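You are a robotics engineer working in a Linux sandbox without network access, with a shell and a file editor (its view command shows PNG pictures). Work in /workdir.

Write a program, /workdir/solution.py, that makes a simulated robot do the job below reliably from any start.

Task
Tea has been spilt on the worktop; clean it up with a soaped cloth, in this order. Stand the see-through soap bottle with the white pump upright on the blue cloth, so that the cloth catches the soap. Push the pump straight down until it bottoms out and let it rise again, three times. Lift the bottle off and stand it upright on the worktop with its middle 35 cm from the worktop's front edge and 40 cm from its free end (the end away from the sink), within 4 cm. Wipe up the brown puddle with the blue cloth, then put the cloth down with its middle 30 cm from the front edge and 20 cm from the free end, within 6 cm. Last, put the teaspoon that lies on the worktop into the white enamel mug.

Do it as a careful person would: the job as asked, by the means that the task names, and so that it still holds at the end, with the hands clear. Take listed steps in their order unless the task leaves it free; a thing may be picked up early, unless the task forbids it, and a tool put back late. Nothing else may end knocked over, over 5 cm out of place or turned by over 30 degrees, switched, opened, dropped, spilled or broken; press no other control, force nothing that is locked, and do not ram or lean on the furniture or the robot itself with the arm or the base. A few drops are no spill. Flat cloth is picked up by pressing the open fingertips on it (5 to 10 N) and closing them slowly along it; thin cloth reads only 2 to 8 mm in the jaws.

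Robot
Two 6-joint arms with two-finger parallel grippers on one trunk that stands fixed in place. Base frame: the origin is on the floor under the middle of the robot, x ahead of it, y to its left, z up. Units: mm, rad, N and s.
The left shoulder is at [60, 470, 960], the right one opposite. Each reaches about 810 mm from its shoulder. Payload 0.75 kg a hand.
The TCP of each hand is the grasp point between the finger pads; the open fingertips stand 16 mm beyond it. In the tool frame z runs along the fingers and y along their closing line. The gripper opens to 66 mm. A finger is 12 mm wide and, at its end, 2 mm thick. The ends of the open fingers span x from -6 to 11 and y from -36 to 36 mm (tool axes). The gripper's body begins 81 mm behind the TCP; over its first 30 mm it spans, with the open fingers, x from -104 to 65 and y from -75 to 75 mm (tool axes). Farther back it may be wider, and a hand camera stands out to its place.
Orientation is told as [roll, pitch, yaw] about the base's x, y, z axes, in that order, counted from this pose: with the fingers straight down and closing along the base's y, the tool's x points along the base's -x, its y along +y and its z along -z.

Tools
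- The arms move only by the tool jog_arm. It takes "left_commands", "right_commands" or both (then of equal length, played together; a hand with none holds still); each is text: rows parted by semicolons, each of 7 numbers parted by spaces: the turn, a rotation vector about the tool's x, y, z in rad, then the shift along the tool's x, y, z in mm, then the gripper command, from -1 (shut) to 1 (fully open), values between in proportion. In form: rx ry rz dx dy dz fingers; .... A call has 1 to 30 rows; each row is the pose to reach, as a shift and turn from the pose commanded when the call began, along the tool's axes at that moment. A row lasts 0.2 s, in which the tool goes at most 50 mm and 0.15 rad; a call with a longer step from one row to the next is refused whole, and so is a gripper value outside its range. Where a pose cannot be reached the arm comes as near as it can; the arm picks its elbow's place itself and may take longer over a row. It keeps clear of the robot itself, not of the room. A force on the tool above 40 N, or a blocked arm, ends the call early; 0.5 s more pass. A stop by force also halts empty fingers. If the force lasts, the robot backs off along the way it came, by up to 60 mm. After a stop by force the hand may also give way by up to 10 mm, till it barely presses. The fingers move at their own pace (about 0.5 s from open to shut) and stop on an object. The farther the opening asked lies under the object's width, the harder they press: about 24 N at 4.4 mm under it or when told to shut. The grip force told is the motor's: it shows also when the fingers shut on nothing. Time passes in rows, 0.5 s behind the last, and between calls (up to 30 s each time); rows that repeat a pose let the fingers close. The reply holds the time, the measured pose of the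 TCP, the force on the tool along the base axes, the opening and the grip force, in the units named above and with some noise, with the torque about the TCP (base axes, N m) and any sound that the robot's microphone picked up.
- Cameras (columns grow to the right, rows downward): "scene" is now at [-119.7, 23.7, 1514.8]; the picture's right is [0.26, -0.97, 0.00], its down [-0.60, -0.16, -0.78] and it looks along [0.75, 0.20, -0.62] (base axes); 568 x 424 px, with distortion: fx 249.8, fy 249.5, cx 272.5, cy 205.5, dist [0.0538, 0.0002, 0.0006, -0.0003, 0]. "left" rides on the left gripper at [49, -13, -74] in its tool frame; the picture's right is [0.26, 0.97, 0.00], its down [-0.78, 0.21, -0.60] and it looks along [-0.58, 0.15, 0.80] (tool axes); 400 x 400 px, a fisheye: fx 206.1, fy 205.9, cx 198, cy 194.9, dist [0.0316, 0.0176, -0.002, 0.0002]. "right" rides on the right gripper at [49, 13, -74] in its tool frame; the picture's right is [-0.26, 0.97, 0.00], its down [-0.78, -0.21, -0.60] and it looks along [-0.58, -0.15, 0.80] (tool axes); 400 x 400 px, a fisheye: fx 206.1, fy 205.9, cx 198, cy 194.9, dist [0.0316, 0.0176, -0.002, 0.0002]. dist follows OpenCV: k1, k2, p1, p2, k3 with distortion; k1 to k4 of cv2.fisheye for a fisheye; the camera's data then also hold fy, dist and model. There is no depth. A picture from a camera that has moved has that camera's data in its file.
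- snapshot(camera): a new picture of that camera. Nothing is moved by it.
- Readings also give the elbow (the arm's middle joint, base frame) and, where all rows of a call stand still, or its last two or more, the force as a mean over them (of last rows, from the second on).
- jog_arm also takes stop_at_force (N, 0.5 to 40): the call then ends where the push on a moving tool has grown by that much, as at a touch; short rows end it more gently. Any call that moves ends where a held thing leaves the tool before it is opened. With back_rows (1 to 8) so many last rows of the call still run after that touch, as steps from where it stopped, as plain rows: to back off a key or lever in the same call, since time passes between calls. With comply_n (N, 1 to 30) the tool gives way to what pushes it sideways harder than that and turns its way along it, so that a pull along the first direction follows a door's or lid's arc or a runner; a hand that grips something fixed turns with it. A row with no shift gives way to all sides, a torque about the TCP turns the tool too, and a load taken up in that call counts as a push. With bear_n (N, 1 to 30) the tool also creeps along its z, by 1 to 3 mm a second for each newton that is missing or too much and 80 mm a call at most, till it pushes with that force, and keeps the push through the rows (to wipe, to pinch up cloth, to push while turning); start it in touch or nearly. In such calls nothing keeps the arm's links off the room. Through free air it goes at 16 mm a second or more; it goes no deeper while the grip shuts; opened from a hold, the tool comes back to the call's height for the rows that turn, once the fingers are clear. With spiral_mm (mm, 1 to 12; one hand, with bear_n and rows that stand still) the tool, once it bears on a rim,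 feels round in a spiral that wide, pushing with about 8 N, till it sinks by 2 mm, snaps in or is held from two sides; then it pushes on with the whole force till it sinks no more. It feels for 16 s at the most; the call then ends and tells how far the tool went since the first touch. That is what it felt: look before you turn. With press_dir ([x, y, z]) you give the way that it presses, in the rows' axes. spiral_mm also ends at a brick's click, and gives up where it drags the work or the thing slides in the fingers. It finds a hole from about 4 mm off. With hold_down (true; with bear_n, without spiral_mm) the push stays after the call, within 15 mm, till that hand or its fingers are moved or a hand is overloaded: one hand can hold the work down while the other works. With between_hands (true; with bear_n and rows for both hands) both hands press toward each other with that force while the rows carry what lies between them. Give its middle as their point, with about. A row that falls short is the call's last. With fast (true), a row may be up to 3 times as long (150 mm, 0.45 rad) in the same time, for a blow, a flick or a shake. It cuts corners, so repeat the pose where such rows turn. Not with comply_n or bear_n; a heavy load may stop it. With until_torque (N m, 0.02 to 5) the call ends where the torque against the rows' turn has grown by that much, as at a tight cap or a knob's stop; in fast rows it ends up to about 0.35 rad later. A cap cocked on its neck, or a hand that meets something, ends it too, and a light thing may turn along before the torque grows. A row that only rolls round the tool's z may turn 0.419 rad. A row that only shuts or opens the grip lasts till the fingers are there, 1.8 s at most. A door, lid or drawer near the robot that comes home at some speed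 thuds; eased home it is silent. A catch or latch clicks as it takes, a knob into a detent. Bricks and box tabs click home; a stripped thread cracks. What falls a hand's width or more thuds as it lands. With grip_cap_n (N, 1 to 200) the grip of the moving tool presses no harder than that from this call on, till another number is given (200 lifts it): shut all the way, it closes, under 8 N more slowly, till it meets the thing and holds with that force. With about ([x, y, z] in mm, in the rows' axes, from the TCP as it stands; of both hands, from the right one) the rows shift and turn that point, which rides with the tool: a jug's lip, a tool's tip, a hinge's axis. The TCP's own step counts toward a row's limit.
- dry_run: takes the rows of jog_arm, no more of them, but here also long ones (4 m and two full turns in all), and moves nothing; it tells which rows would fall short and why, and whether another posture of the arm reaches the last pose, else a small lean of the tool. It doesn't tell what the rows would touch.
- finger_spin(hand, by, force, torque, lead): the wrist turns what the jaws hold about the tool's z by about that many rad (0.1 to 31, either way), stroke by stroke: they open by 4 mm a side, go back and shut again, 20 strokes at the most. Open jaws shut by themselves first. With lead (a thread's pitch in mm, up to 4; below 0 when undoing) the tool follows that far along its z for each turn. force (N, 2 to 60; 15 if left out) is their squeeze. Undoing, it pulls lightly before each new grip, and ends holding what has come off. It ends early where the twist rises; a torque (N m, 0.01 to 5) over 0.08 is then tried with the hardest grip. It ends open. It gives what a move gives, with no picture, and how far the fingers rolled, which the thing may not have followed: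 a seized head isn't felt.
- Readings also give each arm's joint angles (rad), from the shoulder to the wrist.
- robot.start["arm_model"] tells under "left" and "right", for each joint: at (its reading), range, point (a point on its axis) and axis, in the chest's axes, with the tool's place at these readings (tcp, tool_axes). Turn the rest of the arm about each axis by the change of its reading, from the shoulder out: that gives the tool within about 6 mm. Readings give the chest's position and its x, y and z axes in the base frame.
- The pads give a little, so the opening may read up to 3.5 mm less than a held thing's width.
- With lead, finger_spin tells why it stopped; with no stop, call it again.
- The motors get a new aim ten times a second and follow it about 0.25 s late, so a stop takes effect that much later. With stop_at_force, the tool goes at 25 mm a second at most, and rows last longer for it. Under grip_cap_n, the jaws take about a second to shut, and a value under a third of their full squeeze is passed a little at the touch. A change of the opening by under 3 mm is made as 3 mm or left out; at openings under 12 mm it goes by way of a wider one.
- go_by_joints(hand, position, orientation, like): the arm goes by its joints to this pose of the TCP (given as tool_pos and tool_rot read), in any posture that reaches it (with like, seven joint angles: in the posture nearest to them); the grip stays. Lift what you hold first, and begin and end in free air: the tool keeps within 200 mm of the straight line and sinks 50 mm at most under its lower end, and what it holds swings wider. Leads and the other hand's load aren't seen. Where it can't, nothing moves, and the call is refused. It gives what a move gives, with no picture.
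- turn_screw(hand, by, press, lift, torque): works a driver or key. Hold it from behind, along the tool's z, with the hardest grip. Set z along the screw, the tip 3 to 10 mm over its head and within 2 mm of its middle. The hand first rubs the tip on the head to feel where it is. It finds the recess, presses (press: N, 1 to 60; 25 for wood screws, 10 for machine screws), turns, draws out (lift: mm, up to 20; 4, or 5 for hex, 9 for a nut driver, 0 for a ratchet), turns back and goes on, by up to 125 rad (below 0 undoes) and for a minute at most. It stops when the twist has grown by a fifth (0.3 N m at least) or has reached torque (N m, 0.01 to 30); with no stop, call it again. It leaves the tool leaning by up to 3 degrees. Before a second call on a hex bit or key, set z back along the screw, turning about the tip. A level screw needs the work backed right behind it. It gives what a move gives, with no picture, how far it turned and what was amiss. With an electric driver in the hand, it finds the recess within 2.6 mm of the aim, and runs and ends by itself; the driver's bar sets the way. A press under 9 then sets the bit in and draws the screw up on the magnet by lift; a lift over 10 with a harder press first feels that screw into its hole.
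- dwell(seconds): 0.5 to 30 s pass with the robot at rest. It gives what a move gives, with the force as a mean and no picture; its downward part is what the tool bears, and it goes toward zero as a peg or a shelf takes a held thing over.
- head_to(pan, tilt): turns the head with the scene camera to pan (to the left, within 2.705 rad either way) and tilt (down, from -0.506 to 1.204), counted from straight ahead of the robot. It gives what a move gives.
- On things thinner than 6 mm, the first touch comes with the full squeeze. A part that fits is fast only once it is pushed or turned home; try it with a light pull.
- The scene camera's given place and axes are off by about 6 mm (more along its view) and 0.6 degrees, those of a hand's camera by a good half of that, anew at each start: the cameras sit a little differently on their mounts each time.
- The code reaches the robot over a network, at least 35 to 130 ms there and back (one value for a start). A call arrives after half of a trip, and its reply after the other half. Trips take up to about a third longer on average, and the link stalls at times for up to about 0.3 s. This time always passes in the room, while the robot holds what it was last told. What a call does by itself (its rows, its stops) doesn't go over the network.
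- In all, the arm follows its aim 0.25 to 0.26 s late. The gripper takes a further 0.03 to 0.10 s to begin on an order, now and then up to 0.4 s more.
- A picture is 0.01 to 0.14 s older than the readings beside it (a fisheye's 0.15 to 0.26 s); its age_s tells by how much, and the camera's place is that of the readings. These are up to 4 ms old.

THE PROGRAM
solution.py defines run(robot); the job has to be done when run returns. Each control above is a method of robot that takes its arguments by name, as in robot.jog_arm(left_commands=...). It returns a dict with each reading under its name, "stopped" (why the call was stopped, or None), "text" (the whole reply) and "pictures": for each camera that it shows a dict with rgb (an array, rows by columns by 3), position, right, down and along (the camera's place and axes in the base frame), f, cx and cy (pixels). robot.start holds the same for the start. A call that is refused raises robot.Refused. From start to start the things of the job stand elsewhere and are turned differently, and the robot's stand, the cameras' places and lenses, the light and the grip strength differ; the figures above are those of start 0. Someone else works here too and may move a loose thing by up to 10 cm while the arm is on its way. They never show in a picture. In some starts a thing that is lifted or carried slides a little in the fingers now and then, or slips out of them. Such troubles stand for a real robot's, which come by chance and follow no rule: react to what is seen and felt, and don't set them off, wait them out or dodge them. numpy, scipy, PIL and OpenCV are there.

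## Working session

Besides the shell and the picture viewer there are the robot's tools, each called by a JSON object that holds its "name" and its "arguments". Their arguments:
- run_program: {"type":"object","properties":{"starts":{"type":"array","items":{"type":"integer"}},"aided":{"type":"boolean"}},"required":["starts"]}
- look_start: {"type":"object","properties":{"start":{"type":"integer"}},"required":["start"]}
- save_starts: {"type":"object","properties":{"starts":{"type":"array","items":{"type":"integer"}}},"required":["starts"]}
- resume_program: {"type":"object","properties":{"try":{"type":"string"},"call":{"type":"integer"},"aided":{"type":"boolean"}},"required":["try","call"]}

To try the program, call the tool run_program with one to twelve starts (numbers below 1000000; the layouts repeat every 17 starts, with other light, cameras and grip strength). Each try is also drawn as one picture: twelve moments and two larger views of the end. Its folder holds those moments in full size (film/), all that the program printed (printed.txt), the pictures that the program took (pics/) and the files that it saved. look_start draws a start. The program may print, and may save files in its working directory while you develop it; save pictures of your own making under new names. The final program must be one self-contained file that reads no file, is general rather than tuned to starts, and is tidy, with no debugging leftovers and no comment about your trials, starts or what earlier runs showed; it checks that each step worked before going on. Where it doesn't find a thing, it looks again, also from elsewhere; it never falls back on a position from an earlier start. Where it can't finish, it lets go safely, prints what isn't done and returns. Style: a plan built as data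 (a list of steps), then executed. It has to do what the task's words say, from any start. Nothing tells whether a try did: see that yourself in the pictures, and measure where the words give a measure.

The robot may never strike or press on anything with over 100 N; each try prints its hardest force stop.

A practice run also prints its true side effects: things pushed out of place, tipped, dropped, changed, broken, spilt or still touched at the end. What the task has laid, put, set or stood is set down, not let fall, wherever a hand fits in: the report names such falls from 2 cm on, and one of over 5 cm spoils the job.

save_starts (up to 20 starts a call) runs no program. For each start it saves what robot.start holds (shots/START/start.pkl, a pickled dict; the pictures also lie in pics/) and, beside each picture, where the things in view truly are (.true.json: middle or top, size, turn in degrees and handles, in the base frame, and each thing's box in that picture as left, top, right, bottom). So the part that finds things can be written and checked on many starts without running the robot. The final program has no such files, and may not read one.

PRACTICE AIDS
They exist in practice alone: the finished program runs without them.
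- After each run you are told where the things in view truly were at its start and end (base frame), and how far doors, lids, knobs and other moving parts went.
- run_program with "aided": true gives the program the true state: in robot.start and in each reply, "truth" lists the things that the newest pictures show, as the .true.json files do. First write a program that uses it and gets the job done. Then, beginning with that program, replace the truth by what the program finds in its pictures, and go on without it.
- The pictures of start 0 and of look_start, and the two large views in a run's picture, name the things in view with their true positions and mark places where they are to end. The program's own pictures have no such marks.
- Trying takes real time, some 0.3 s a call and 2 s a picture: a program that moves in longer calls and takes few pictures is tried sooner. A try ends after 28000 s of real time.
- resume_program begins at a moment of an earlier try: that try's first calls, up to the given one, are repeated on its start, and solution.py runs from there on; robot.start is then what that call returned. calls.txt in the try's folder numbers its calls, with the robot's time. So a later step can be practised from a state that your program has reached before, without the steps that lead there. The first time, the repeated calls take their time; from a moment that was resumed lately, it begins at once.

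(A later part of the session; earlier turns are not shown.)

```bash
cd /workdir; cat src/50_job.py | head -450
```

```text
# ---------------------------------------------------------------- the job

class Job:
    """The arms, and what is known so far."""

    GAZES = [(0.15, 0.8), (0.35, 0.72), (-0.1, 0.88)]       # pan and tilt of the head
    LOOKOUTS = [(200, 620), (250, 250), (380, 520)]         # where a hand looks, from the front edge and the free end

    def __init__(self, robot):
        self.robot = robot
        self.left, self.right = Arm(robot, "left"), Arm(robot, "right")
        self.gaze = self.worktop = self.puddle = self.tea = None
        self.holding = None                 # the arm that holds the cloth or the spoon
        self.scene_error = np.zeros(3)      # from where the scene camera sees a place to where the left hand finds it
        self.pushes, self.spoon_in_mug = 0, False

    def scene(self, gaze=GAZES[0]):
        if gaze != self.gaze:
            self.robot.head_to(pan=gaze[0], tilt=gaze[1])
            self.gaze = gaze
        return Picture(self.robot.snapshot(camera="scene")["pictures"]["scene"])

    def pictures(self):
        """Pictures of the worktop: from the head, and then from a hand held high over it."""
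        yield from map(self.scene, self.GAZES)
        for lookout in self.LOOKOUTS if self.worktop and not self.holding else ():
            place = self.worktop.place(*lookout)
            arm = min((self.left, self.right), key=lambda one: apart(one.shoulder, place))
            rot = hand_axes(arm.bearing(place), 0.5)
            arm.travel(arm.posture(arm.within_reach(place - 320 * rot[:, 2], rot), rot), OPEN)
            picture = arm.look()
            arm.travel(arm.zero)
            yield picture

    def find(self, finder):
        """Look for a thing from one place after another."""
        for picture in self.pictures():
            try:
                return finder(picture, self.worktop)
            except Trouble as trouble:
                print('not found', trouble)  #D
                reason = trouble
        raise reason

    def withdraw(self):
        """Set down what is held, and bring both hands back to their rest."""
        arm = self.holding
        if arm and arm.width > 1.2:
            with contextlib.suppress(Trouble):
                arm.move(arm.pos - 5 * UP)
                arm.lower(140)
        self.holding = None
        for arm in (self.left, self.right):
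            if arm.width < OPEN - 3:
                arm.jaws(OPEN)
            if np.linalg.norm(arm.pos - arm.zero_pos) > 25:
                clear = arm.pos - 90 * arm.rot[:, 2]
                if clear[2] < arm.pos[2] + 35:      # a nearly level hand does not rise, lest it lift the nozzle
                    clear[2] = arm.pos[2] - 3
                arm.move(arm.within_reach(at_height(clear, max(clear[2], WORKTOP_Z + 130)), arm.rot))
                arm.travel(arm.zero)


def is_surveyed(job):
    return job.puddle is not None


def survey(job):
    job.worktop = job.find(lambda picture, _: Worktop(picture))
    job.puddle = job.tea = job.find(find_puddle)
    print('corner', job.worktop.corner, 'tea', job.tea.mean(0), len(job.tea))  #D


# ---------------------------------------------------------------- the bottle

def see_bottle(picture, doubt, *guesses):
    """The bottle's pose in a picture, if it is within about doubt mm of one of the guessed poses."""
    spread = [doubt, doubt, 7, 0.05, 0.05, 0.12]
    collar, fit = max((fit_outline(picture, bottle_outline, guess, spread) for guess in guesses), key=lambda f: f[1])
    print('bottle fit', collar[:3], np.degrees(collar[3:]).round(), round(fit, 2))  #D
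    if fit < 0.22 or apart(collar, guesses[0]) > 15 + 2 * doubt:
        raise Trouble("the bottle is not where it was expected")
    return collar


class HeldBottle:
    """The bottle in the fingers, where it may slide down and swing to a side."""

    def __init__(self, arm, collar):
        self.arm, self.standing = arm, collar
        self.note(collar)

    def note(self, collar):
        self.grip, self.axes = (collar[:3] - self.arm.pos) @ self.arm.rot, self.arm.rot.T @ pose_axes(collar)

    def pose(self):
        axes = self.arm.rot @ self.axes
        return np.r_[self.arm.at(self.grip), np.cross(UP, axes[:, 2])[:2], heading_of(axes[:, 0])]

    def height(self):
        return self.pose()[2] - self.standing[2]

    def righting(self):
        """The turn that brings the bottle upright again, if it hangs plainly askew."""
        spin = np.r_[-self.pose()[3:5], 0]
        return spin * (np.linalg.norm(spin) > 0.11)

    def look(self):
        slides = [(0, 0), (18, 0), (32, 0), (25, 0.2), (25, -0.2)]
        guesses = [self.pose() + np.r_[-drop * UP, swing * self.arm.rot[:2, 2], 0] for drop, swing in slides]
        self.note(see_bottle(self.arm.look(), 4, *guesses))
        print('   grip', self.grip - PAD, 'clear', round(self.height()), 'w', self.arm.width)  #D

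    def move(self, place, height, swing=0.0):
        rot = turn(swing * UP) @ turn(self.righting()) @ self.arm.rot
        self.arm.move(at_height(place, self.standing[2] + height) - rot @ self.grip, rot, pace=12)
        if self.arm.width < 4:
            raise Slipped("the bottle slipped out")
        self.look()

    def lower(self):
        """Sink till the bottle stands, and no farther, lest fingers on its head push the pump.

        Friction halts the arm too, so the higher a halt comes, the more the force must have grown.
        """
        arm = self.arm
        arm.move(arm.pos - 3 * UP)
        forces = [max(arm.upward_force, Arm.SINKING_FORCE)]
        while self.height() > -10:
            if arm.sink():
                forces.append(arm.upward_force)
            elif arm.upward_force - np.median(forces) > min(0.35 * (self.height() + 1), 7):
                break

    def set_down(self):
        """Stand the bottle where it is, and bring the open fingers to its collar, where they cannot hook the nozzle.

        A finger may lie in the neck over the collar, so they go aside before they sink.
        """
        arm = self.arm
        if arm.width >= 4:
            insist(arm.robot, self.lower)
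        arm.load = 0.0
        arm.jaws(48)
        with contextlib.suppress(Trouble):
            self.look()
        collar = self.pose()
        for _ in range(5):
            way = collar[:3] - arm.at(PAD)
            print('   way', way @ arm.rot, round(way[2], 1))  #D
            if np.linalg.norm(way) < 10:
                break
            with contextlib.suppress(Trouble):
                arm.move(arm.pos + at_height(way, max(way[2], 0)), pace=8)
                if arm.lower(arm.at(PAD)[2] - collar[2] - 4):
                    arm.ease(8)
                collar = see_bottle(arm.look(), 6, collar)


def take_bottle(job):
    """Grip the collar from the side, out of the nozzle's way."""
    arm = job.left
    seen = collar = job.find(find_bottle)

    def axes(aside):
        return hand_axes(arm.bearing(seen[:3]) + aside, np.radians(78), np.pi)

    def merit(aside):
        nozzle_ahead = np.cos(arm.bearing(seen[:3]) + aside - seen[5])
        return min(arm.spare_reach(seen[:3], axes(aside)), 35) + 60 * min(nozzle_ahead, -0.2) - 10 * abs(aside)

    level = axes(max(np.radians([-25, -35, -45, -60, 25, 35, 45, 60]), key=merit))
    arm.travel(arm.posture(seen[:3] - level @ (PAD + 160 * UP), level), OPEN)
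    for back, doubt in ((85, 18), (35, 8), (0, 6), (0, 4), (0, 4), (0, 4)):
        collar = see_bottle(arm.look(), doubt, collar)
        print('   in hand', (collar[:3] - arm.at(PAD)) @ arm.rot)  #D
        if np.all(abs((collar[:3] - arm.at(PAD)) @ arm.rot - [1, 0, 0]) < [4.5, 4, 6]):
            break
        rot = turn(np.r_[collar[3:5], 0]) @ level
        arm.move(collar[:3] - rot @ (PAD + back * UP), rot, pace=20 if back else 12)
    else:
        raise Trouble("the fingers did not get round the collar")
    job.scene_error = (collar[:3] - seen[:3]) * [1, 1, 0]
    print('scene error', job.scene_error)  #D
    arm.jaws(0)
    if not 22 < arm.width < 35:
        raise Trouble("the fingers did not close on the collar")
    arm.load = 5.0
    return HeldBottle(arm, collar)


def swing_to(arm, target):
    """The turn of the level hand that leaves its wrist comfortably bent at the target."""
    heading = heading_of(arm.rot[:, 2])
    return arm.bearing(target) + np.copysign(np.radians(17), heading - arm.bearing(arm.pos)) - heading


def carry_bottle(job, bottle, target):
    """Carry the bottle low over the worktop in short stages, watching how it hangs, and stand it at the target.

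    It comes down a little outward, since drawing a loaded arm in from a full stretch trips the stop by force.
    """
    start, short = at_height(bottle.standing, WORKTOP_Z), target - 7 * toward(bottle.arm.bearing(target))
    stages = int(apart(start, target) / 90) + 1
    swing = swing_to(bottle.arm, target) / stages
    try:
        for stage, place in enumerate(np.linspace(start, short, stages + 1)):
            bottle.move(place, 35, swing if stage else 0.0)
            if bottle.height() < 22 or bottle.righting().any():
                bottle.move(place, 35)
        bottle.move(target, 16)
    finally:
        bottle.set_down()
    job.withdraw()


def is_bottle_on_cloth(job):
    cloth, collar = job.find(find_cloth), job.find(find_bottle)
    outlet = collar[:3] + NOZZLE_REACH * toward(collar[5])
    print('on cloth', round(depth_in(cloth, collar)), round(depth_in(cloth, outlet)), 'nozzle', round(np.degrees(collar[5])))  #D
    return min(depth_in(cloth, collar), depth_in(cloth, outlet)) > BOTTLE_RADIUS + 8


def stand_bottle_on_cloth(job):
    """Stand the bottle so that its nozzle points at the cloth's middle."""
    middle = middle_of(job.find(find_cloth))
    bottle = take_bottle(job)
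    nozzle = bottle.standing[5] + swing_to(job.left, middle)
    carry_bottle(job, bottle, middle + job.scene_error - 35 * toward(nozzle))


def is_pump_pushed(job, times):
    return job.pushes >= times


def press_to_stop(arm):
    """Press down till more force sinks the fingertips no farther. Returns the height that they came to."""
    lowest = np.inf
    with contextlib.suppress(Trouble):      # a stop by force is the bottom, too
        for force, rows in ((15, 12), (18, 6), (19, 6)):
            arm.bear(force, np.zeros((rows, 3)))
            before, lowest = lowest, arm.at(TIP)[2]
            if before - lowest < 1.2:
                break
    return min(lowest, arm.at(TIP)[2])


def push_pump(job, times):
    """Push the pump's head down with the shut fingertips and let it rise, looking at it before each push."""
    if not is_bottle_on_cloth(job):
        return stand_bottle_on_cloth(job)
    arm, collar = job.left, job.find(find_bottle)

    def head(above):
        return placed(collar, (PUMP_TOP_Z - COLLAR_Z) * UP[None])[0] + above * UP

    rot = arm.leaning(head(45))
    arm.travel(arm.posture(head(0) - rot @ (TIP + 65 * UP), rot), OPEN)
    collar = see_bottle(arm.look(), 14, collar)
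    while not is_pump_pushed(job, times):
        arm.move(head(0) - rot @ (TIP + 33 * UP), rot, pace=12, grip=OPEN)
        collar = see_bottle(arm.look(), 5, collar)
        arm.jaws(0)
        arm.move(head(10) - rot @ TIP, rot, pace=8)
        sunk = head(0)[2] - press_to_stop(arm)
        print('PUSH sunk', round(sunk, 1), 'off', (arm.at(TIP) - head(0))[:2], 'lean', round(np.degrees(np.arccos(-rot[2, 2]))))  #D
        if not 0 < sunk < 2.75 * PUMP_TRAVEL:
            raise Trouble("the fingertips missed the pump")
        job.pushes += 1
        arm.move(at_height(arm.pos, (head(20) - rot @ TIP)[2]), rot, pace=8)
    job.withdraw()


def is_bottle_at(job, spot):
    collar = job.find(find_bottle)
    print('BOTTLE off', (collar[:3] - job.worktop.place(spot.from_front, spot.from_end))[:2])  #D
    return apart(collar, job.worktop.place(spot.from_front, spot.from_end)) < spot.within


def stand_bottle_at(job, spot):
    bottle = take_bottle(job)
    carry_bottle(job, bottle, job.worktop.place(spot.from_front, spot.from_end) + job.scene_error)


# ---------------------------------------------------------------- the cloth

def pinch_cloth(job):
    """Press the open fingertips on the cloth's middle and close them slowly."""
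    arm, cloth = job.left, job.find(find_cloth)
    middle = middle_of(cloth)
    place = middle + job.scene_error
    rot = arm.leaning(place + 40 * UP, least=0.5)
    arm.travel(arm.posture(arm.within_reach(place + 90 * UP - rot @ TIP, rot), rot), OPEN)
    below = TopView(arm.look(), WORKTOP_Z + 5, place, half=max(0.5 * depth_in(cloth, middle), 10))
    blue = is_blue(below.rgb)
    print('blue', blue.mean(), (~blue & (below.grey > 45)).mean(), depth_in(cloth, middle))  #D
    if blue.sum() <= 3 * np.sum(~blue & (below.grey > 45)):
        raise Trouble("the cloth is not where it was expected")
    arm.move(place + 18 * UP - rot @ TIP, rot, pace=15)
    arm.bear(7, np.zeros((12, 3)))
    with contextlib.suppress(Slipped):      # folds come and go between the closing fingers
        arm.bear(7, np.zeros((14, 3)), grip=np.linspace(OPEN, 0, 14))
    arm.bear(7, np.zeros((4, 3)), grip=0)
    if arm.width < 1.2:
        raise Trouble("the fingers caught no cloth")
    job.holding = arm


def drag_cloth(job, place, beyond=0.0):
    """Draw the cloth to a place, with the hand leaning so that it can reach so much beyond."""
    arm = job.left
    rot = arm.leaning(at_height(place, WORKTOP_Z + 40) + beyond * toward(arm.bearing(place)), least=0.5)
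    if arm.at(TIP)[2] < WORKTOP_Z + 20:
        arm.move(arm.pos + 20 * UP, pace=10)
    arm.move(at_height(place, WORKTOP_Z + 32) - rot @ TIP, rot, pace=18)
    if arm.width < 1.2:
        raise Slipped("the cloth slipped out")


def is_tea_gone(job):
    """Whether the place of the puddle is in plain view and clean."""
    picture, middle = job.scene(), job.puddle.mean(0)
    tea = find_tea(picture, job.worktop, 30)
    tea = tea[np.linalg.norm(tea - middle, axis=1) < 110]
    job.tea = tea if len(tea) else job.puddle
    view = TopView(picture, WORKTOP_Z, middle, half=160)
    there = np.linalg.norm(view.points - middle, axis=-1) < np.linalg.norm(job.puddle - middle, axis=1).max()
    print('TEA left', len(tea), 'hidden', view.odd(job.worktop)[there].mean())  #D
    return len(tea) == 0 and view.odd(job.worktop)[there].mean() < 0.1


def wipe_puddle(job):
    """Rub to and fro over the tea in three lanes, and draw the cloth aside."""
    arm, worktop = job.left, job.worktop
    middle = job.tea.mean(0) + job.scene_error
    radius = max(np.linalg.norm(job.tea - job.tea.mean(0), axis=1).max(), 30)
    if not job.holding:
        pinch_cloth(job)
    lanes = [[middle + radius * (depth * worktop.back + lane * worktop.along) for depth in (-1.3, 1.1)]
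             for lane in (0, -0.65, 0.65)]
    drag_cloth(job, lanes[0][0], beyond=2.2 * radius)
    arm.move(arm.pos - 15 * UP, pace=8)
    arm.bear(7, np.zeros((6, 3)))
    for near, far in lanes:
        here = at_height(arm.at(TIP), WORKTOP_Z)
        legs = (here, near, 4), (near, far, 10), (far, near, 10)
        arm.bear(7, np.vstack([np.linspace(*leg)[1:] for leg in legs]) - here)
    drag_cloth(job, job.puddle.mean(0) - 230 * worktop.back - 50 * worktop.along)


def is_cloth_at(job, spot):
    if job.holding:
        return False
    middle = middle_of(job.find(find_cloth))
    print('CLOTH off', (middle - job.worktop.place(spot.from_front, spot.from_end))[:2])  #D
    return apart(middle, job.worktop.place(spot.from_front, spot.from_end)) < spot.within


def lay_cloth_at(job, spot):
    """Draw the cloth to the spot, and as much beyond as its middle trails the fingers."""
    arm, goal = job.left, job.worktop.place(spot.from_front, spot.from_end) + job.scene_error
    if not job.holding:
        pinch_cloth(job)
    way = goal - at_height(arm.at(TIP), WORKTOP_Z)
    drag_cloth(job, goal + unit(way) * min(0.4 * np.linalg.norm(way), 55))
    arm.move(arm.pos - 15 * UP, pace=8)
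    job.holding = None
    job.withdraw()


# ---------------------------------------------------------------- the spoon

def clearance(pos, rot, posts):
    """How far the hand's bulk keeps from the worktop and from upright cylinders (middle, radius, height)."""
    points = pos + BULK @ rot.T
    heights = points[:, 2] - WORKTOP_Z
    return min(heights.min(), *(np.maximum(np.hypot(*(points - middle)[:, :2].T) - radius, heights - height).min()
                                for middle, radius, height in posts))


def posts_of(rim, collar):
    """Cylinders round the mug, its handle wherever that points, the bottle and its nozzle."""
    return [(rim, MUG_RADIUS + 3, MUG_HEIGHT), (rim, MUG_RADIUS + 35, MUG_HEIGHT - 8),
            (collar[:3], BOTTLE_RADIUS, PUMP_TOP_Z), (collar[:3] + 45 * toward(collar[5]), 25, PUMP_TOP_Z)]


class HeldSpoon:
    """The spoon in the fingers, where the hand's camera sees the end of its handle."""

    def __init__(self, arm, middle, heading, leans):
        self.arm, self.leans = arm, leans
        self.way = unit(toward(heading) @ arm.rot * [1, 0, 1])      # to the bowl's tip, in the tool frame
        self.tip = TIP - 7 * UP + self.way * (SPOON_LENGTH / 2 + (middle - arm.at(TIP)) @ toward(heading))
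        self.edges = self.handle_edges(arm.look())
        self.trail = []                                             # postures on the way to the mug
        if self.edges.max() < 0.22:
            raise Trouble("the handle's end does not stand out of the fingers")

    def handle_edges(self, picture):
        """How plainly edges run along the handle's end, for each place across it."""
        along, across = (grid[..., None] for grid in np.mgrid[18:36:0.4, -10:10:0.4])
        points = TIP - 6 * UP - along * self.way + across * [0, 1, 0]
        strip = picture.sample(picture.log_colour(0.8).mean(-1), self.arm.pos + points @ self.arm.rot.T)
        return ndimage.gaussian_filter1d(edges_along(strip, 0.04).mean(0), 1)

    def look(self):
        """A picture of the hand's camera, if it shows the handle where it was."""
        self.trail.append(self.arm.joints)
        if self.arm.width < 0.6:
            raise Slipped("the spoon slipped out")
        picture, weights = self.arm.look(), np.maximum(self.edges - 0.5 * self.edges.max(), 0)
        edges = ndimage.maximum_filter1d(self.handle_edges(picture), 5)
        print('handle', round(weights @ edges / (weights @ self.edges), 2), 'ref', round(self.edges.max(), 2))  #D
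        if weights @ edges < 0.35 * weights @ self.edges:
            raise Trouble("the spoon has shifted in the fingers")
        return picture


def is_handy(leans):
    """Whether a pinch, leaning so far toward the bowl and to a side, will let the bowl hang into the mug."""
    return leans[0] > 0.12 and abs(leans[1]) < 0.12


def take_spoon(job, posts):
    """Pinch the handle from above and lift it. An awkward pinch goes near the neck, which lies higher."""
    arm = job.right
    middle, heading = job.find(find_spoon)

    def pose(leans, height):
        place = at_height(middle + (-18 if is_handy(leans) else 3) * toward(heading), WORKTOP_Z + height)
        twist = np.clip((heading - arm.bearing(place) + np.pi) % (2 * np.pi) - np.pi, -2.95, 2.95)
        rot = turn(leans[1] * toward(heading)) @ hand_axes(arm.bearing(place) + twist, leans[0])
        return place - rot @ TIP, rot

    def merit(leans):
        return (2 * min(arm.spare_reach(*pose(leans, 15)), Arm.SPARE) + 5 * min(clearance(*pose(leans, 0), posts), 12)
                + 8 * is_handy(leans) - 20 * abs(leans[0] - 0.3) - 150 * abs(leans[1]))

    leans = max(itertools.product(np.arange(-0.6, 0.5, 0.05), np.arange(-0.3, 0.31, 0.05)), key=merit)
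    print('leans', np.array(leans), round(merit(leans)))  #D
    if arm.spare_reach(*pose(leans, 15)) < 0 or clearance(*pose(leans, 0), posts) < -15:
        raise Trouble("the hand cannot get at the spoon")
    hover, rot = pose(leans, 115)
    arm.travel(arm.posture(arm.within_reach(hover, rot), rot), OPEN)
    for doubt, height, grip in ((55, 35, OPEN), (25, 12, 26)):
        middle, heading = see_spoon(arm.look(), job.worktop, middle, heading, doubt)
        arm.move(*pose(leans, height), pace=12, grip=grip)
    if not arm.lower(28):
```

```bash
cd /workdir; sed -n 450,600p src/50_job.py; cat dev/e12.py; cat dev/spy.py; cat dev/ed.py
```

```text
    if not arm.lower(28):
        raise Trouble("the fingers did not find the worktop")
    arm.send([(arm.aim[0] + 4 * UP, arm.aim[1])] * 6, [22, 18, 14, 0, 0, 0])
    if not 0.6 < arm.width < 14:
        raise Trouble("the fingers did not close on the spoon's handle")
    spoon = HeldSpoon(arm, middle, heading, leans)
    job.holding = arm
    arm.move(arm.within_reach(arm.pos + 110 * UP, arm.rot), pace=15)
    return spoon


def lay_spoon_down(job, spoon, rim):
    """Lay the spoon where it is easy to take, drawing it backward on the way down so that its bowl trails."""
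    arm, ahead = job.right, -job.worktop.along
    places = [job.worktop.place(90, from_end) for from_end in (660, 610, 710, 560, 510)]
    rot = hand_axes(heading_of(ahead), max(spoon.leans[0], -0.3))
    pos = max(places, key=lambda place: min(apart(place, rim), 150)) + 12 * UP - rot @ TIP
    above = arm.posture(arm.within_reach(pos + 100 * UP + 60 * ahead, rot), rot)
    for joints in [*reversed(spoon.trail), above]:
        arm.travel(joints, pace=0.09)
    arm.move(arm.within_reach(pos, rot), rot, pace=12)
    arm.lower(25)
    arm.ease(11)
    job.holding = None
    job.withdraw()


def mug_poses(arm, spoon, rim, aside):
    """The hand's poses: looking at the mug, with the spoon's bowl over it, and with the bowl on its bottom."""
    heading = arm.bearing(rim) + aside

    def bringing_tip(place):
        for lean in np.arange(0.97, 1.5, 0.02):
            rot = hand_axes(heading, lean, np.pi)
            if arm.spare_reach(place - rot @ spoon.tip, rot) > Arm.SPARE:
                break
        return place - rot @ spoon.tip, rot

    look = hand_axes(heading, 0.7, np.pi)
    return ((rim - look @ [25, 50, 170], look), bringing_tip(rim + 30 * UP),
            bringing_tip(rim - (MUG_HEIGHT - 15) * UP - 12 * toward(heading)))


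def has_mug_moved(job, rim):
    with contextlib.suppress(Trouble):      # the hand may hide it
        return apart(find_mug(job.scene(), job.worktop), rim) > 25


def is_spoon_in_mug(job):
    return job.spoon_in_mug


def put_spoon_in_mug(job):
    """Look into the mug, stand the spoon's bowl on its bottom, let go and look into it again."""
    arm = job.right
    seen, collar = job.find(find_mug), job.find(find_bottle)
    spoon = take_spoon(job, posts_of(seen, collar))
    if not is_handy(spoon.leans):
        return lay_spoon_down(job, spoon, seen)

    def merit(aside):
        poses = mug_poses(arm, spoon, seen, aside)
        return (min(Arm.SPARE, *(arm.spare_reach(*pose) for pose in poses))
                + min(25, *(clearance(*pose, posts_of(seen, collar)) for pose in poses))
                + 7 * job.worktop.holds(poses[0][0] + poses[0][1] @ spoon.tip, 50) - 5 * abs(aside))

    aside = max(np.radians([20, -20, 30, -30, 40, -40]), key=merit)
    try:
        arm.travel(arm.posture(*mug_poses(arm, spoon, seen, aside)[0]), pace=0.09)
        picture = spoon.look()
        found = see_mug(picture, seen)
        rim, empty = at_height(found, seen[2]), spokes(picture, found)
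        look, over, down = mug_poses(arm, spoon, rim, aside)
        print('choice', round(np.degrees(aside)), [round(np.degrees(np.arccos(-p[1][2, 2]))) for p in (over, down)], round(merit(aside)), 'tip', spoon.tip, 'w', arm.width)  #D
        arm.move(*over, pace=15)
        spoon.look()
        if has_mug_moved(job, seen):
            raise Trouble("the mug has been moved")
        arm.move(*down, pace=10)
        arm.lower(5)
    except Trouble:
        if arm.width >= 0.6:
            lay_spoon_down(job, spoon, seen)
        raise
    job.holding = None
    arm.jaws(20)
    arm.move(arm.pos - 30 * arm.rot[:, 2] + 40 * UP, pace=15)
    arm.move(*look, grip=OPEN)
    picture = arm.look()
    job.spoon_in_mug = shows_handle(spokes(picture, see_mug(picture, rim)), empty)
    job.withdraw()


# ---------------------------------------------------------------- the plan

Spot = namedtuple("Spot", "from_front from_end within")
Step = namedtuple("Step", "name is_done action arguments", defaults=[()])

PLAN = [
    Step("look over the worktop", is_surveyed, survey),
    Step("stand the bottle on the cloth", is_bottle_on_cloth, stand_bottle_on_cloth),
    Step("push the pump three times", is_pump_pushed, push_pump, [3]),
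    Step("stand the bottle at its place", is_bottle_at, stand_bottle_at, [Spot(350, 400, 26)]),
    Step("wipe up the puddle", is_tea_gone, wipe_puddle),
    Step("put the cloth down at its place", is_cloth_at, lay_cloth_at, [Spot(300, 200, 33)]),
    Step("put the spoon into the mug", is_spoon_in_mug, put_spoon_in_mug),
    Step("see that the bottle is still at its place", is_bottle_at, stand_bottle_at, [Spot(350, 400, 31)]),
    Step("see that the cloth is still at its place", is_cloth_at, lay_cloth_at, [Spot(300, 200, 48)]),
]
TRIES = 6


def carry_out(job, step):
    """Act till the step's check holds. Tells whether it does."""
    for tries_left in range(TRIES, -1, -1):
        try:
            if step.is_done(job, *step.arguments):
                return True
            if tries_left:
                step.action(job, *step.arguments)
        except (Trouble, job.robot.Refused) as trouble:
            print(f"Could not {step.name}: {trouble}")
            if isinstance(trouble, Slipped):
                job.holding = None
            insist(job.robot, job.withdraw)
    return False


def run(robot):
    job = Job(robot)
    for index, step in enumerate(PLAN):
        print('=====', step.name)  #D
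        if not carry_out(job, step):
            insist(robot, job.withdraw)
            print("Not done: " + "; ".join(left.name for left in PLAN[index:]))
            return
    print("All done.")

def run(robot):
    job = Job(robot); survey(job); arm = job.left
    middle = middle_of(job.find(find_cloth)); goal = job.worktop.place(350, 400)
    real_lower = HeldBottle.lower
    def early_lower(self):
        arm.move(arm.pos - 3 * UP)
        while self.height() > (13 if k == 1 else 8): arm.sink()
    for k, target in enumerate([middle + [30, 10, 0], middle + [30, -40, 0], middle + [60, 10, 0], goal - [30, -20, 0], goal]):
        n = len(_calls); early = k in (1, 3)
        HeldBottle.lower = early_lower if early else real_lower
        try:
            bottle = take_bottle(job)
            arm.load = 0.0; arm.jaws(44); arm.move(arm.pos + (22, 25)[k % 2] * UP, pace=8); arm.jaws(0); arm.load = 5.0
            bottle.note(bottle.standing)
            n = len(_calls)
            carry_bottle(job, bottle, target + job.scene_error)
        except Trouble as e:
            print('Could not', str(e)[:40]); insist(robot, job.withdraw)
        job.scene()
        T = [(o.get('left_width'), t, p, o.get('left_wrist_force', [0, 0, 0])[2]) for _, kk, o in _calls[n:] for t in o.get('truth', []) if t['name'] == 'soap pump bottle' for p in o['truth'] if p['name'] == 'soap pump']
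        i = next(i for i, t in enumerate(T) if t[0] and t[0] > 40)
        held = ([t for t in T[:i] if t[0]] or T)[-1]
        print('STAT', k, 'early' if early else 'full ', 'w', held[0], 'gap', held[1]['centre'][2] - T[-1][1]['centre'][2], 'moved', round(apart(held[1]['centre'], T[-1][1]['centre'])),
              'tilt', max(t[1]['tilt'] for t in T[i:]), 'pump', max(t[2]['now'] for t in T), 'Fz', max(t[3] for t in T), 'stops', sum(bool(o.get('stopped')) for _, _, o in _calls[n:]), 'calls', len(_calls) - n)
        if T[-1][1]['tilt'] > 30: break

# ---- development wrapper
import pickle as _pk, builtins as _b, traceback as _tb
np.set_printoptions(precision=2, suppress=True, linewidth=200)
_log = open('log.txt', 'w'); _calls = []
def print(*a, **k):
    _b.print(*a, file=_log, flush=True)
    if str(a[0]).startswith(('Could not','Not done','All done')): _b.print(*a)
class _Spy:
    def __init__(s, r): s._r = r; s.start = r.start; s.Refused = r.Refused; s.last = r.start; _calls.append(('start', {}, r.start))
    def __getattr__(s, n):
        f = getattr(s._r, n)
        def g(**k):
            o = f(**k); _calls.append((n, k, o)); s.last = o
            h = k.get('hand') or ('left' if 'left_commands' in k else 'right' if 'right_commands' in k else None)
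            opt = {a: b for a, b in k.items() if 'commands' not in a and a not in ('hand', 'orientation', 'like', 'position')}
            if h and h + '_tool_pos' in o:
                print(f"  #{len(_calls)-1} t{o['t']} {h[0].upper()} {n[:3]}{k.get(h+'_commands','').count(';')+1}", o[h+'_tool_pos'], 'F', o[h+'_wrist_force'], 'w', o[h+'_width'], opt or '', o['stopped'] or '', o.get('sound', ''))
                known = ('tool_pos','tool_rot','wrist_force','wrist_torque','width','grip_force','joint angles','elbow','chest','head pan','joints allow')
                ex = [l for l in o['text'].split('\n') if not l.startswith('t:') and not any(x in l[:30] for x in known)]
                if ex: print('     TEXT', ex)
            else: print(f"  #{len(_calls)-1} {n}", opt)
            return o
        return g
_run = run
def run(robot):
    try: _run(_Spy(robot))
    except Exception: print(_tb.format_exc()); _b.print(_tb.format_exc()[-300:])
    finally: _pk.dump(_calls, open('calls.pkl', 'wb'))
def truth(robot, name):
    for n, k, o in _calls[::-1]:
        for t in o.get('truth', []):
            if t['name'] == name: return t
def sub(f,a,b):
    f='/workdir/src/'+{1:'10_geometry',2:'20_outline',3:'30_scene',4:'40_arm',5:'50_job'}[f]+'.py'
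    s=open(f).read(); assert s.count(a)==1,(f,a,s.count(a)); open(f,'w').write(s.replace(a,b))
```

```bash
cd /workdir; cat src/10_geometry.py src/20_outline.py src/30_scene.py
```

```text
"""Soap a cloth, wipe up spilt tea with it and put a teaspoon into a mug."""
import contextlib
import itertools
from collections import namedtuple

import cv2
import numpy as np
from scipy import ndimage
from scipy.spatial.transform import Rotation

UP = np.array([0.0, 0.0, 1.0])
FINGERS_DOWN = np.diag([-1.0, 1.0, -1.0])

# Sizes in mm.
WORKTOP_Z, WORKTOP_DEPTH, SINK_FROM_FRONT, SINK_FROM_END = 910.0, 600.0, 75.0, 765.0
BOTTLE_RADIUS, COLLAR_Z, PUMP_TOP_Z, NOZZLE_REACH, PUMP_TRAVEL = 36.0, 160.0, 204.0, 65.0, 13.0
MUG_HEIGHT, MUG_RADIUS = 80.0, 41.5
SPOON_LENGTH = 140.0
OPEN = 66.0

# Places in the tool frame: the middle of the pads, the fingertips, and the hand's bulky parts.
PAD = np.array([3.0, 0.0, 0.0])
TIP = np.array([5.0, 0.0, 16.0])
BULK = np.array([[x, side * y, z] for side in (-1, 1) for x, y, z in (
    (0, 55, -45), (20, 75, -81), (-20, 75, -81), (65, 25, -72), (65, 25, -111), (-60, 25, -81), (-60, 0, -81),
    (-104, 25, -81), (-104, 0, -81), (-104, 25, -125), (40, 40, -190), (-40, 40, -190))], float)


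class Trouble(Exception):
    """An action did not go as planned."""


class Slipped(Trouble):
    """What was held has left the fingers."""


def insist(robot, action):
    """Try an action till it runs to its end, three times at most."""
    for _ in range(3):
        with contextlib.suppress(Trouble, robot.Refused):
            return action()


# ---------------------------------------------------------------- geometry

def unit(v):
    return np.asarray(v, float) / np.linalg.norm(v)


def turn(vector):
    """Rotation matrix of a rotation vector."""
    return cv2.Rodrigues(np.asarray(vector, float))[0]


def turn_between(a, b):
    """Rotation vector, in base axes, that takes orientation a to b."""
    return Rotation.from_matrix(b @ a.T).as_rotvec()


def toward(heading):
    return np.array([np.cos(heading), np.sin(heading), 0.0])


def heading_of(v):
    return np.arctan2(v[1], v[0])


def at_height(p, z):
    return np.array([p[0], p[1], z], float)


def apart(a, b):
    """Distance between two places, seen from above."""
    return float(np.hypot(a[0] - b[0], a[1] - b[1]))


def middle_of(polygon):
    moments = cv2.moments(polygon)
    return np.array([moments["m10"] / moments["m00"], moments["m01"] / moments["m00"], WORKTOP_Z])


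def depth_in(polygon, place):
    """How far a place lies inside a polygon, seen from above."""
    return cv2.pointPolygonTest(polygon, (float(place[0]), float(place[1])), True)


def hand_axes(heading, lean, roll=0.0):
    """Fingers leaning from straight down toward a heading, rolled about their own axis."""
    return turn(heading * UP) @ turn([0, -lean, 0]) @ FINGERS_DOWN @ turn(roll * UP)


class Picture:
    """A picture with its camera's lens and place."""

    def __init__(self, data, shift=0.0):
        self.rgb = np.ascontiguousarray(data["rgb"])
        self.eye = np.asarray(data["position"], float) + shift
        self.axes = np.array([data["right"], data["down"], data["along"]], float).T
        self.focal = np.array([data["f"], data.get("fy", data["f"])])
        self.centre = np.array([data["cx"], data["cy"]])
        self.dist = np.asarray(data.get("dist", np.zeros(5)), float)
        self.fisheye = data.get("model") == "fisheye"

    def pixels(self, points):
        x, y, z = np.moveaxis((np.asarray(points, float) - self.eye) @ self.axes, -1, 0)
        d = self.dist
        if self.fisheye:
            r = np.hypot(x, y) + 1e-9
            angle = np.minimum(np.arctan2(r, z), 1.6)
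            s = angle * angle
            k = angle * (1 + s * (d[0] + s * (d[1] + s * (d[2] + s * d[3])))) / r
            u, v = x * k, y * k
        else:
            x, y = x / np.maximum(z, 1), y / np.maximum(z, 1)
            s = x * x + y * y
            k = 1 + s * (d[0] + s * (d[1] + s * d[4]))
            u = x * k + 2 * d[2] * x * y + d[3] * (s + 2 * x * x)
            v = y * k + 2 * d[3] * x * y + d[2] * (s + 2 * y * y)
        return np.stack([u, v], -1) * self.focal + self.centre

    def sample(self, image, points, outside=0.0):
        """Values of an image of this camera at a two-dimensional array of points."""
        uv = self.pixels(points).astype(np.float32)
        return cv2.remap(image, uv[..., 0], uv[..., 1], cv2.INTER_LINEAR, borderValue=(outside,) * 4)

    def log_colour(self, blur):
        return np.log(cv2.GaussianBlur(self.rgb.astype(np.float32), (0, 0), blur) + 20)


# ---------------------------------------------------------------- fitting outlines to pictures
# An outline is a list of pieces: (points, tangents, outward directions, shade), where shade is
# +1 if the inside is lighter than the outside, -1 if it is darker and 0 if it may be either.

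def straight(a, b, outward, shade, count):
    a, b = np.asarray(a, float), np.asarray(b, float)
    points = np.linspace(a, b, count + 2)[1:-1]
    return points, np.tile(unit(b - a), (count, 1)), np.tile(unit(outward), (count, 1)), np.full(count, shade)


def arc(radius, z, first, last, shade, count):
    outward = np.array([toward(a) for a in np.linspace(first, last, count + 2)[1:-1]])
    return radius * outward + z * UP, np.cross(UP, outward), outward, np.full(count, shade)


def tube(a, b, radius, eye, shade, count):
    """The two sides of a cylinder from a to b, as seen from the eye."""
    a, b = np.asarray(a, float), np.asarray(b, float)
    side = unit(np.cross(b - a, eye - a))
    front = unit(np.cross(side, b - a))
    sine = radius / max((eye - a) @ front, 1.5 * radius)
    normals = [sine * front + s * np.sqrt(1 - sine ** 2) * side for s in (-1, 1)]
    return [straight(a + radius * n, b + radius * n, n, shade, count) for n in normals]


def bottle_outline(eye):
    """The soap bottle about the middle of its collar, with the nozzle along x."""
    a = heading_of(eye)
    return [*tube(-145 * UP, -50 * UP, 35.5, eye, -1, 16), arc(34, -157, a - 1.2, a + 1.2, -1, 12),
            *tube(-8 * UP, 7 * UP, 16, eye, 0, 4), arc(16, -8, a - 1.3, a + 1.3, 1, 10),
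            arc(16, 6.5, a + 1.4, a + 2.5, 1, 4), arc(16, 6.5, a - 2.5, a - 1.4, 1, 4),
            arc(15.5, 6.5, a - 1.3, a + 1.3, 1, 8), *tube(7 * UP, 24 * UP, 4.3, eye, 0, 4),
            *tube(30 * UP, 43 * UP, 14.3, eye, 0, 4), arc(14.3, 29.5, a - 1.3, a + 1.3, 0, 10),
            arc(13.3, 44, a + 1.9, a + 4.4, 1, 10),
            *tube([16, 0, 36.4], [58, 0, 34.1], 3.5, eye, 1, 8), *tube([61, 0, 32], [65, 0, 24], 3.2, eye, 0, 3)]


def finger_outline(width):
    """The ends of both fingers in the tool frame."""
    pieces = []
    for s in (-1, 1):
        y = s * width / 2
        pieces += [straight([8, y + 1.5 * s, 16], [13.5, y + 15 * s, -14], [1, 0, 1], -1, 10),
                   straight([8, y, 16], [-2, y, 16], [0, -s, 1], -1, 8),
                   straight([-2, y, 16], [-7, y, -14], [-1, -s, 0], -1, 10)]
    return pieces


def pose_axes(poses):
    """Rotations of poses given as rows of (x, y, z, tilt about x, tilt about y, heading)."""
    tilts = Rotation.from_rotvec(poses[..., 3:6] * [1, 1, 0])
    return (tilts * Rotation.from_rotvec(poses[..., 5:6] * UP)).as_matrix()


def placed(poses, points):
    return np.einsum("...ij,mj->...mi", pose_axes(poses), points) + poses[..., None, :3]


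def edge_score(picture, outline, pose, blur):
    """A function that tells how well the outline lies on edges, for poses near the given one."""
    pieces = outline(pose_axes(pose).T @ (picture.eye - pose[:3]))
    points, tangents, outward, shade = (np.concatenate(part) for part in zip(*pieces))
    here, ahead, out = (picture.pixels(placed(pose, points + d)) for d in (0, 0.5 * tangents, 0.5 * outward))
    normal = (ahead - here)[:, ::-1] * [1, -1]
    normal *= (np.sign(np.sum(normal * (out - here), 1)) / (np.linalg.norm(normal, axis=1) + 1e-9))[:, None]
    image = picture.log_colour(blur)
    slopes = [cv2.Scharr(image, -1, dx, 1 - dx) * (blur / 12.8) for dx in (1, 0)]

    def score(poses):
        world = placed(poses, points)
        gx, gy = (picture.sample(slope, world) for slope in slopes)
        across = gx * normal[:, :1] + gy * normal[:, 1:]
        along = gy * normal[:, :1] - gx * normal[:, 1:]
        strength = np.sqrt(np.mean(across ** 2, -1)) * np.where(shade * across.mean(-1) > 0, 0.3, 1)
        strength = np.maximum(strength - np.sqrt(np.mean(along ** 2, -1)), 0)
        return np.mean(strength / (strength + 0.2), -1)
    return score


def fit_outline(picture, outline, pose, spread):
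    """The pose near the given one at which the outline fits best, and how well it fits (0 to 1)."""
    random = np.random.default_rng(0)
    pose, spread = np.asarray(pose, float), np.asarray(spread, float)
    cover = np.diag(spread ** 2)
    floor = np.diag(np.minimum(spread, [1, 1, 1, 0.008, 0.008, 0.03]) ** 2)
    for blur, count, rounds in ((2.5, 3000, 3), (1.5, 1000, 4), (0.8, 600, 8)):
        score = edge_score(picture, outline, pose, blur)
        cover = cover + floor
        for _ in range(rounds):
            poses = random.multivariate_normal(pose, cover, count)
            best = poses[np.argsort(-score(poses))[:count // 40]]
            pose, cover = best[:len(best) // 2].mean(0), 0.25 * cover + 0.75 * np.cov(best.T)
    return pose, float(score(pose[None])[0])


# ---------------------------------------------------------------- finding things

class TopView:
    """A level square at height z, redrawn from a picture as seen from straight above."""

    def __init__(self, picture, z, middle, half=440, step=2.0):
        self.step = step
        x, y = self.offsets(half)
        self.points = np.dstack([middle[0] + x, middle[1] + y, np.full_like(x, z)])
        self.rgb = picture.sample(picture.rgb.astype(np.float32), self.points)
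        self.grey = self.rgb.mean(-1)

    def offsets(self, half):
        ticks = np.arange(-round(half / self.step), round(half / self.step) + 1) * self.step
        return np.meshgrid(ticks, ticks, indexing="ij")

    def patches(self, mask, least):
        """The connected parts of a mask that cover at least so many square mm, largest first."""
        labels, _ = ndimage.label(mask)
        areas = np.bincount(labels.ravel())[1:] * self.step ** 2
        return [labels == k + 1 for k in np.argsort(-areas) if areas[k] >= least]

    def grown(self, mask, by):
        return cv2.distanceTransform(np.uint8(~mask), cv2.DIST_L2, 3) * self.step <= by

    def beside(self, image, offset):
        """For each place, the image's value at an offset from it."""
        shift = np.float32([[1, 0, -offset[1] / self.step], [0, 1, -offset[0] / self.step]])
        return cv2.warpAffine(image, shift, image.shape[::-1], borderMode=cv2.BORDER_REPLICATE)

    def mean_over(self, image, shape):
        """For each place, the mean of the image over a shape laid there."""
        return cv2.filter2D(np.float32(image), -1, np.float32(shape / shape.sum()))

    def paint_over(self, mask):
        """Give the places of a mask the shade of the nearest place outside it."""
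        self.grey = self.grey[tuple(ndimage.distance_transform_edt(mask, return_distances=False, return_indices=True))]

    def ground(self):
        return np.float32(cv2.medianBlur(np.uint8(self.grey), 2 * round(25 / self.step) + 1))

    def busy(self):
        """How far each place stands out from its surroundings, from 0 to 1."""
        ground = self.ground()
        return np.clip(abs(self.grey - ground) / (ground + 10) / 0.2 - 0.25, 0, 1)

    def usual_colour(self, worktop):
        bare = worktop.holds(self.points) & (self.grey > 45) & ~is_blue(self.rgb)
        if not bare.any():
            raise Trouble("the worktop is not in view")
        return np.median(self.rgb[bare], 0)

    def odd(self, worktop):
        """Where the colour is plainly not the worktop's."""
        colours = np.log((cv2.GaussianBlur(self.rgb, (0, 0), 2 / self.step) + 10) / (self.usual_colour(worktop) + 10))
        return (np.ptp(colours, axis=-1) > 0.2) | (colours.mean(-1) < -0.6)

    def peak(self, score):
        k = np.unravel_index(np.argmax(score), score.shape)
        return self.points[k], float(score[k])


def is_blue(rgb):
    red, green, blue = np.moveaxis(np.float32(rgb), -1, 0)
    return (blue > 1.45 * red + 8) & (blue > 1.25 * green + 5)


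def edges_along(strip, contrast):
    """How plainly, from 0 to 1, each place of an image lies on an edge that runs along its columns."""
    lengthwise, crosswise = np.abs(np.gradient(strip))
    edges = np.maximum(crosswise - 2 * lengthwise, 0)
    return edges / (edges + contrast)


class Worktop:
    """The worktop's front corner at the free end, and the edges that meet there."""

    def __init__(self, picture):
        view = TopView(picture, WORKTOP_Z, (600, 0), 700)
        patches = view.patches(is_blue(view.rgb), 4000)
        if not patches:
            raise Trouble("the worktop with the cloth is not in view")
        cloth = view.points[patches[0]].mean(0)
        colour = np.median(view.rgb[view.grown(patches[0], 40) & ~view.grown(patches[0], 10)], 0)
        image = np.float32(picture.rgb / colour)
        image[ndimage.binary_dilation(is_blue(picture.rgb), iterations=3) | (image.max(-1) == 0)] = np.nan

        def edge(start, along, length, outward):
            """Contrast and distance of the strongest straight edge that lies outward from a line."""
            far, side = np.meshgrid(np.arange(0, 500, 2.0), np.arange(0, length, 6.0), indexing="ij")
            colours = picture.sample(image, start + far[..., None] * outward + side[..., None] * along, np.nan)
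            steps = np.nan_to_num(colours[:-2] - colours[2:]).clip(-0.3, 0.3).mean(1)
            light = np.nan_to_num(colours[:-2], nan=1.0).mean((1, 2)) > 0.55
            contrast = np.linalg.norm(steps, axis=1) * np.minimum.accumulate(light)
            return contrast.max(), 2.0 * np.argmax(contrast) + 2

        front_contrast, front, angle = max(
            (*edge(cloth + 100 * toward(a + np.pi / 2), toward(a - np.pi / 2), 600, -toward(a)), a)
            for a in np.arange(-0.2, 0.2, 0.005))
        self.back, self.along = toward(angle), toward(angle - np.pi / 2)
        end_contrast, end = edge(cloth - (front - 10) * self.back, self.back, 330, -self.along)
        print('edge', front_contrast), print('edge', end_contrast)  #D
        if min(front_contrast, end_contrast) < 0.05:
            raise Trouble("the worktop's edges are not clear")
        self.corner = cloth - front * self.back - end * self.along
        self.middle = self.place(WORKTOP_DEPTH / 2, SINK_FROM_END / 2)

    def place(self, from_front, from_end):
        return self.corner + from_front * self.back + from_end * self.along

    def measure(self, points):
        return (points - self.corner) @ self.back, (points - self.corner) @ self.along

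    def is_sink(self, points):
        from_front, from_end = self.measure(points)
        return (from_front > SINK_FROM_FRONT) & (from_end > SINK_FROM_END)

    def holds(self, points, margin=0.0):
        """Whether points lie over the worktop, at least margin from its edges."""
        from_front, from_end = self.measure(points)
        inside = (from_front > margin) & (from_front < WORKTOP_DEPTH - margin) & (from_end > margin)
        return inside & ~self.is_sink(points)


def find_cloth(picture, worktop):
    """The polygon round the blue cloth."""
    view = TopView(picture, WORKTOP_Z + 5, worktop.middle)
    patches = view.patches(is_blue(view.rgb) & worktop.holds(view.points, -40), 4000)
    if not patches:
        raise Trouble("the cloth is not in view")
    return cv2.convexHull(np.float32(view.points[patches[0]][:, :2]))


def find_tea(picture, worktop, least):
    """The places on the worktop that are covered by brown patches of at least so many square mm."""
    view = TopView(picture, WORKTOP_Z, worktop.middle)
    red, green, blue = np.moveaxis(cv2.GaussianBlur(view.rgb, (0, 0), 1.5) / view.usual_colour(worktop) + 0.05, -1, 0)
    brown = (red > 1.22 * blue) & (red > 1.03 * green) & (red > 0.45) & worktop.holds(view.points, 10)
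    sponge = view.grown(ndimage.binary_opening((green > 1.2 * red) & (green > 1.15 * blue), iterations=3), 50)
    patches = [patch for patch in view.patches(brown, least) if not (patch & sponge).any()]
    return view.points[np.any(patches, 0)] if patches else np.empty((0, 3))


def find_puddle(picture, worktop):
    tea = find_tea(picture, worktop, 500)
    if not len(tea):
        raise Trouble("the puddle is not in view")
    return tea


def find_bottle(picture, worktop):
    """The pose of the standing bottle's collar, by its white head and collar over a dark body."""
    def level(z):
        return TopView(picture, WORKTOP_Z + z, worktop.middle)

    view = level(PUMP_TOP_Z)
    radius = np.hypot(*view.offsets(30))
    light = level(0).usual_colour(worktop).mean()
    white = view.rgb.min(-1) / light
    head = view.mean_over(white, radius < 11) - view.mean_over(white, (radius > 20) & (radius < 30))
    collar = view.mean_over(level(COLLAR_Z + 4).grey / light, radius < 14)
    body = np.mean([view.mean_over(level(z).grey < 0.6 * light, radius < 28) for z in (10, 40, 70, 100)], 0)
    top, score = view.peak(head.clip(0) * collar.clip(0, 1) ** 2 * body * worktop.holds(view.points, 20))
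    print('bottle score', round(score, 2), top)  #D
    if score < 0.11:
        raise Trouble("the bottle is not in view")
    headings = np.arange(0, 2 * np.pi, 0.05)
    rays = np.array([[top - 8 * UP + r * toward(a) for r in range(20, 60, 3)] for a in headings])
    nozzle = headings[np.argmax(picture.sample(np.float32(picture.rgb.min(-1)), rays).mean(1))]
    return np.r_[at_height(top, WORKTOP_Z + COLLAR_Z), 0, 0, nozzle]


def rings(view):
    """For each place, how much it looks like the middle of the mug's thin, dark blue rim."""
    _, green, blue = np.moveaxis(np.log(cv2.GaussianBlur(view.rgb, (0, 0), 1 / view.step) + 20), -1, 0)
    tint = cv2.GaussianBlur(blue - green, (0, 0), 2 / view.step)
    score = 0
    for outward in map(toward, np.arange(40) * np.pi / 20):
        inside, on, outside = (view.beside(green, (MUG_RADIUS + d) * outward) for d in (-5.5, 0, 5.5))
        before, after = (view.beside(green, MUG_RADIUS * outward + d * np.cross(UP, outward)) for d in (-4, 4))
        darker = np.maximum(inside - on, 0) + np.clip(outside - on, 0, np.maximum(inside - on, 0))
        inside, on, outside = (view.beside(tint, (MUG_RADIUS + d) * outward) for d in (-10, 0, 10))
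        score += np.tanh(np.maximum(darker - abs(before - after), 0) / 0.15) / 60
        score += np.tanh(np.maximum(on - np.maximum(inside, outside), 0) / 0.03) / 60
    return score


def find_mug(picture, worktop):
    """The middle of the mug's rim: a ring round a plain, light inside."""
    view = TopView(picture, WORKTOP_Z + MUG_HEIGHT, worktop.middle)
    radius = np.hypot(*view.offsets(32))
    clutter = view.mean_over(np.maximum(view.busy(), view.odd(worktop)), radius < 32)
    rim, score = view.peak((rings(view) - 0.6 * clutter) * worktop.holds(view.points, 20))
    print('mug score', round(score, 2), rim)  #D
    if score < 0.38:
        raise Trouble("the mug is not in view")
    return rim


def see_mug(picture, near):
    """The middle of the rim in a picture from close by, where its size tells how far off it is."""
    views = (TopView(picture, near[2] + higher, near, 180, 1.0) for higher in range(-20, 41, 4))
    rim, score = max((view.peak(rings(view)) for view in views), key=lambda found: found[1])
    print('rim score', round(score, 2), rim)  #D
    if score < 0.6:
        raise Trouble("the mug is not where it was expected")
    return rim


def spokes(picture, rim):
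    """How plainly edges run outward from the middle of the mug, by heading, place along it and place across it."""
    image = picture.log_colour(0.7).mean(-1)
    along, across = (grid[..., None] for grid in np.mgrid[10:75:0.75, -20:20:0.75])
    return np.array([edges_along(picture.sample(image, rim + along * way + across * np.cross(UP, way)), 0.02)
                     for way in map(toward, np.arange(0, 2 * np.pi, 0.04))])


def shows_handle(now, before):
    """Whether, among the spokes of the mug, a straight edge has come up that runs out over its rim."""
    new = np.maximum(now - ndimage.maximum_filter(before, (1, 5, 5)), 0)
    print('MUG line', round(ndimage.maximum_filter1d(new, 3).mean(1).max(), 2))  #D
    return ndimage.maximum_filter1d(new, 3).mean(1).max() > 0.3


def fit_spoon(view, worktop, shown, clutter, headings, allowed=True):
    """The middle and the heading, from handle to bowl, at which a spoon's shape stands out best from clutter."""
    sink, shown = worktop.is_sink(view.points), shown & (worktop.measure(view.points)[0] > 6)
    busy = view.busy() * shown * (worktop.holds(view.points, 6) | sink)
    bowl_like = busy * np.where(view.grey > view.ground(), 0.6, 1) * ~sink
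    clutter = np.maximum(clutter, view.odd(worktop)) * shown * ~sink
    x, y = view.offsets(100)

    def match(heading):
        along, across = x * np.cos(heading) + y * np.sin(heading), y * np.cos(heading) - x * np.sin(heading)
        bowl = np.hypot((along - 48) / 22, across / 14)
        handle = np.hypot(np.maximum(abs(along + 20) - 46, 0), across)
        around = (handle > 10) & (bowl > 1.5) & ((handle < 20) | (bowl < 2.1))
        score = np.sqrt(view.mean_over(bowl_like, bowl < 1).clip(0) * view.mean_over(busy, handle < 3.5).clip(0))
        return *view.peak((score - 2 * view.mean_over(clutter, around)) * allowed), heading

    rough = max(map(match, headings), key=lambda found: found[1])[2]
    middle, score, heading = max(map(match, rough + np.arange(-3, 4) * 0.02), key=lambda found: found[1])
    print('spoon score', round(score, 2), middle, round(np.degrees(heading)))  #D
    if score < 0.42:
        raise Trouble("the spoon is not in view")
    return middle, heading


def find_spoon(picture, worktop):
    view = TopView(picture, WORKTOP_Z + 7, worktop.place(300, 500), 520)
    return fit_spoon(view, worktop, True, view.busy(), np.arange(0, 2 * np.pi, 0.1))


def see_spoon(picture, worktop, middle, heading, doubt):
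    """The spoon in a picture from close by, if it is within doubt mm of where it was thought to be."""
    view = TopView(picture, WORKTOP_Z + 7, middle, 180, 1.0)
    dark = view.grey < 0.5 * view.usual_colour(worktop).mean()
    hidden = view.grown(~view.grown(~dark, 14), 19) | (worktop.measure(view.points)[0] < 6)
    view.paint_over(hidden)         # the fingers, and what lies beyond the edge
    clutter = view.busy() ** 3      # the hand's soft shadow counts for little
    along, across = ((view.points - middle) @ toward(heading + turned) for turned in (0, np.pi / 2))
    in_line = (abs(along) < 100) & (abs(across) < doubt)    # moved along itself, it would still half fit its old place
    found, heading = fit_spoon(view, worktop, ~hidden, clutter, heading + np.arange(-4, 5) * 0.1, in_line)
    if apart(found, middle) > doubt:
        raise Trouble("the spoon is not where it was expected")
    return found, heading
```

```bash
cd /workdir; ls runs/031* | head; for d in runs/031*/*/ ; do echo $d; done; cat dev/lg.sh; cat dev/t55.py
```

```text
runs/031_start218:
calls.pkl
calls.txt
film
film.png
log.txt
pics
printed.txt
solution.py

runs/031_start218/film/
runs/031_start218/pics/
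runs/031_start219/film/
runs/031_start219/pics/
runs/031_start226/film/
runs/031_start226/pics/
runs/031_start44/film/
runs/031_start44/pics/
#!/bin/bash
# compact log: lg.sh RUN [from-pattern] [to-pattern]
sed -n "/${2:-=====}/,/${3:-ZZZZ}/p" /workdir/runs/$1/log.txt | grep -v "TEXT \['left_mean\|snapshot\|TEXT \['stops so far" | sed "s/, 'press_dir[^}]*//; s/ \+/ /g; s/, / /g" | cut -c1-${W:-170}
# set-downs: lag growth against the true gap and the pump
from ov import *
def downs(run):
    C=calls(run); js=[i for i,(n,k,o) in enumerate(C) if 'left_commands' in k]
    w={i:C[i][2]['left_width'] for i in js}
    for a,b in zip(js,js[1:]):
        if 4<w[a]<35 and 46<w[b]<55:
            k0=k=js.index(a)
            while C[js[k]][1]['left_commands'].count(';')==1: k-=1
            ids=js[k:k0+1]
            P=np.array([C[i][2]['left_tool_pos'] for i in ids]); F=np.array([C[i][2]['left_wrist_force'] for i in ids])
            g=np.array([tr(C,i,'soap pump bottle')['centre'][2] for i in ids]); g=g-(995 if g[-1]>993.5 and P[0,0]<570 else 991)
            p=[tr(C,i,'soap pump')['now'] for i in ids]
            yield w[a],np.hypot(P[0,0]-60,P[0,1]-470),-np.diff(P[:,2]),F,g,p
if __name__=='__main__':
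  for run in sys.argv[1:]:
    for w,R,dz,F,g,p in downs(run):
        print(run[4:],f'w{w:.0f} R{R:.0f}',' '.join(f'{d:.1f}|{f:.1f}|{x:.0f}'+(f'|p{q:.1f}' if q>0.05 else '') for d,f,x,q in zip(dz,F[1:,2],g[1:],p[1:])))
```

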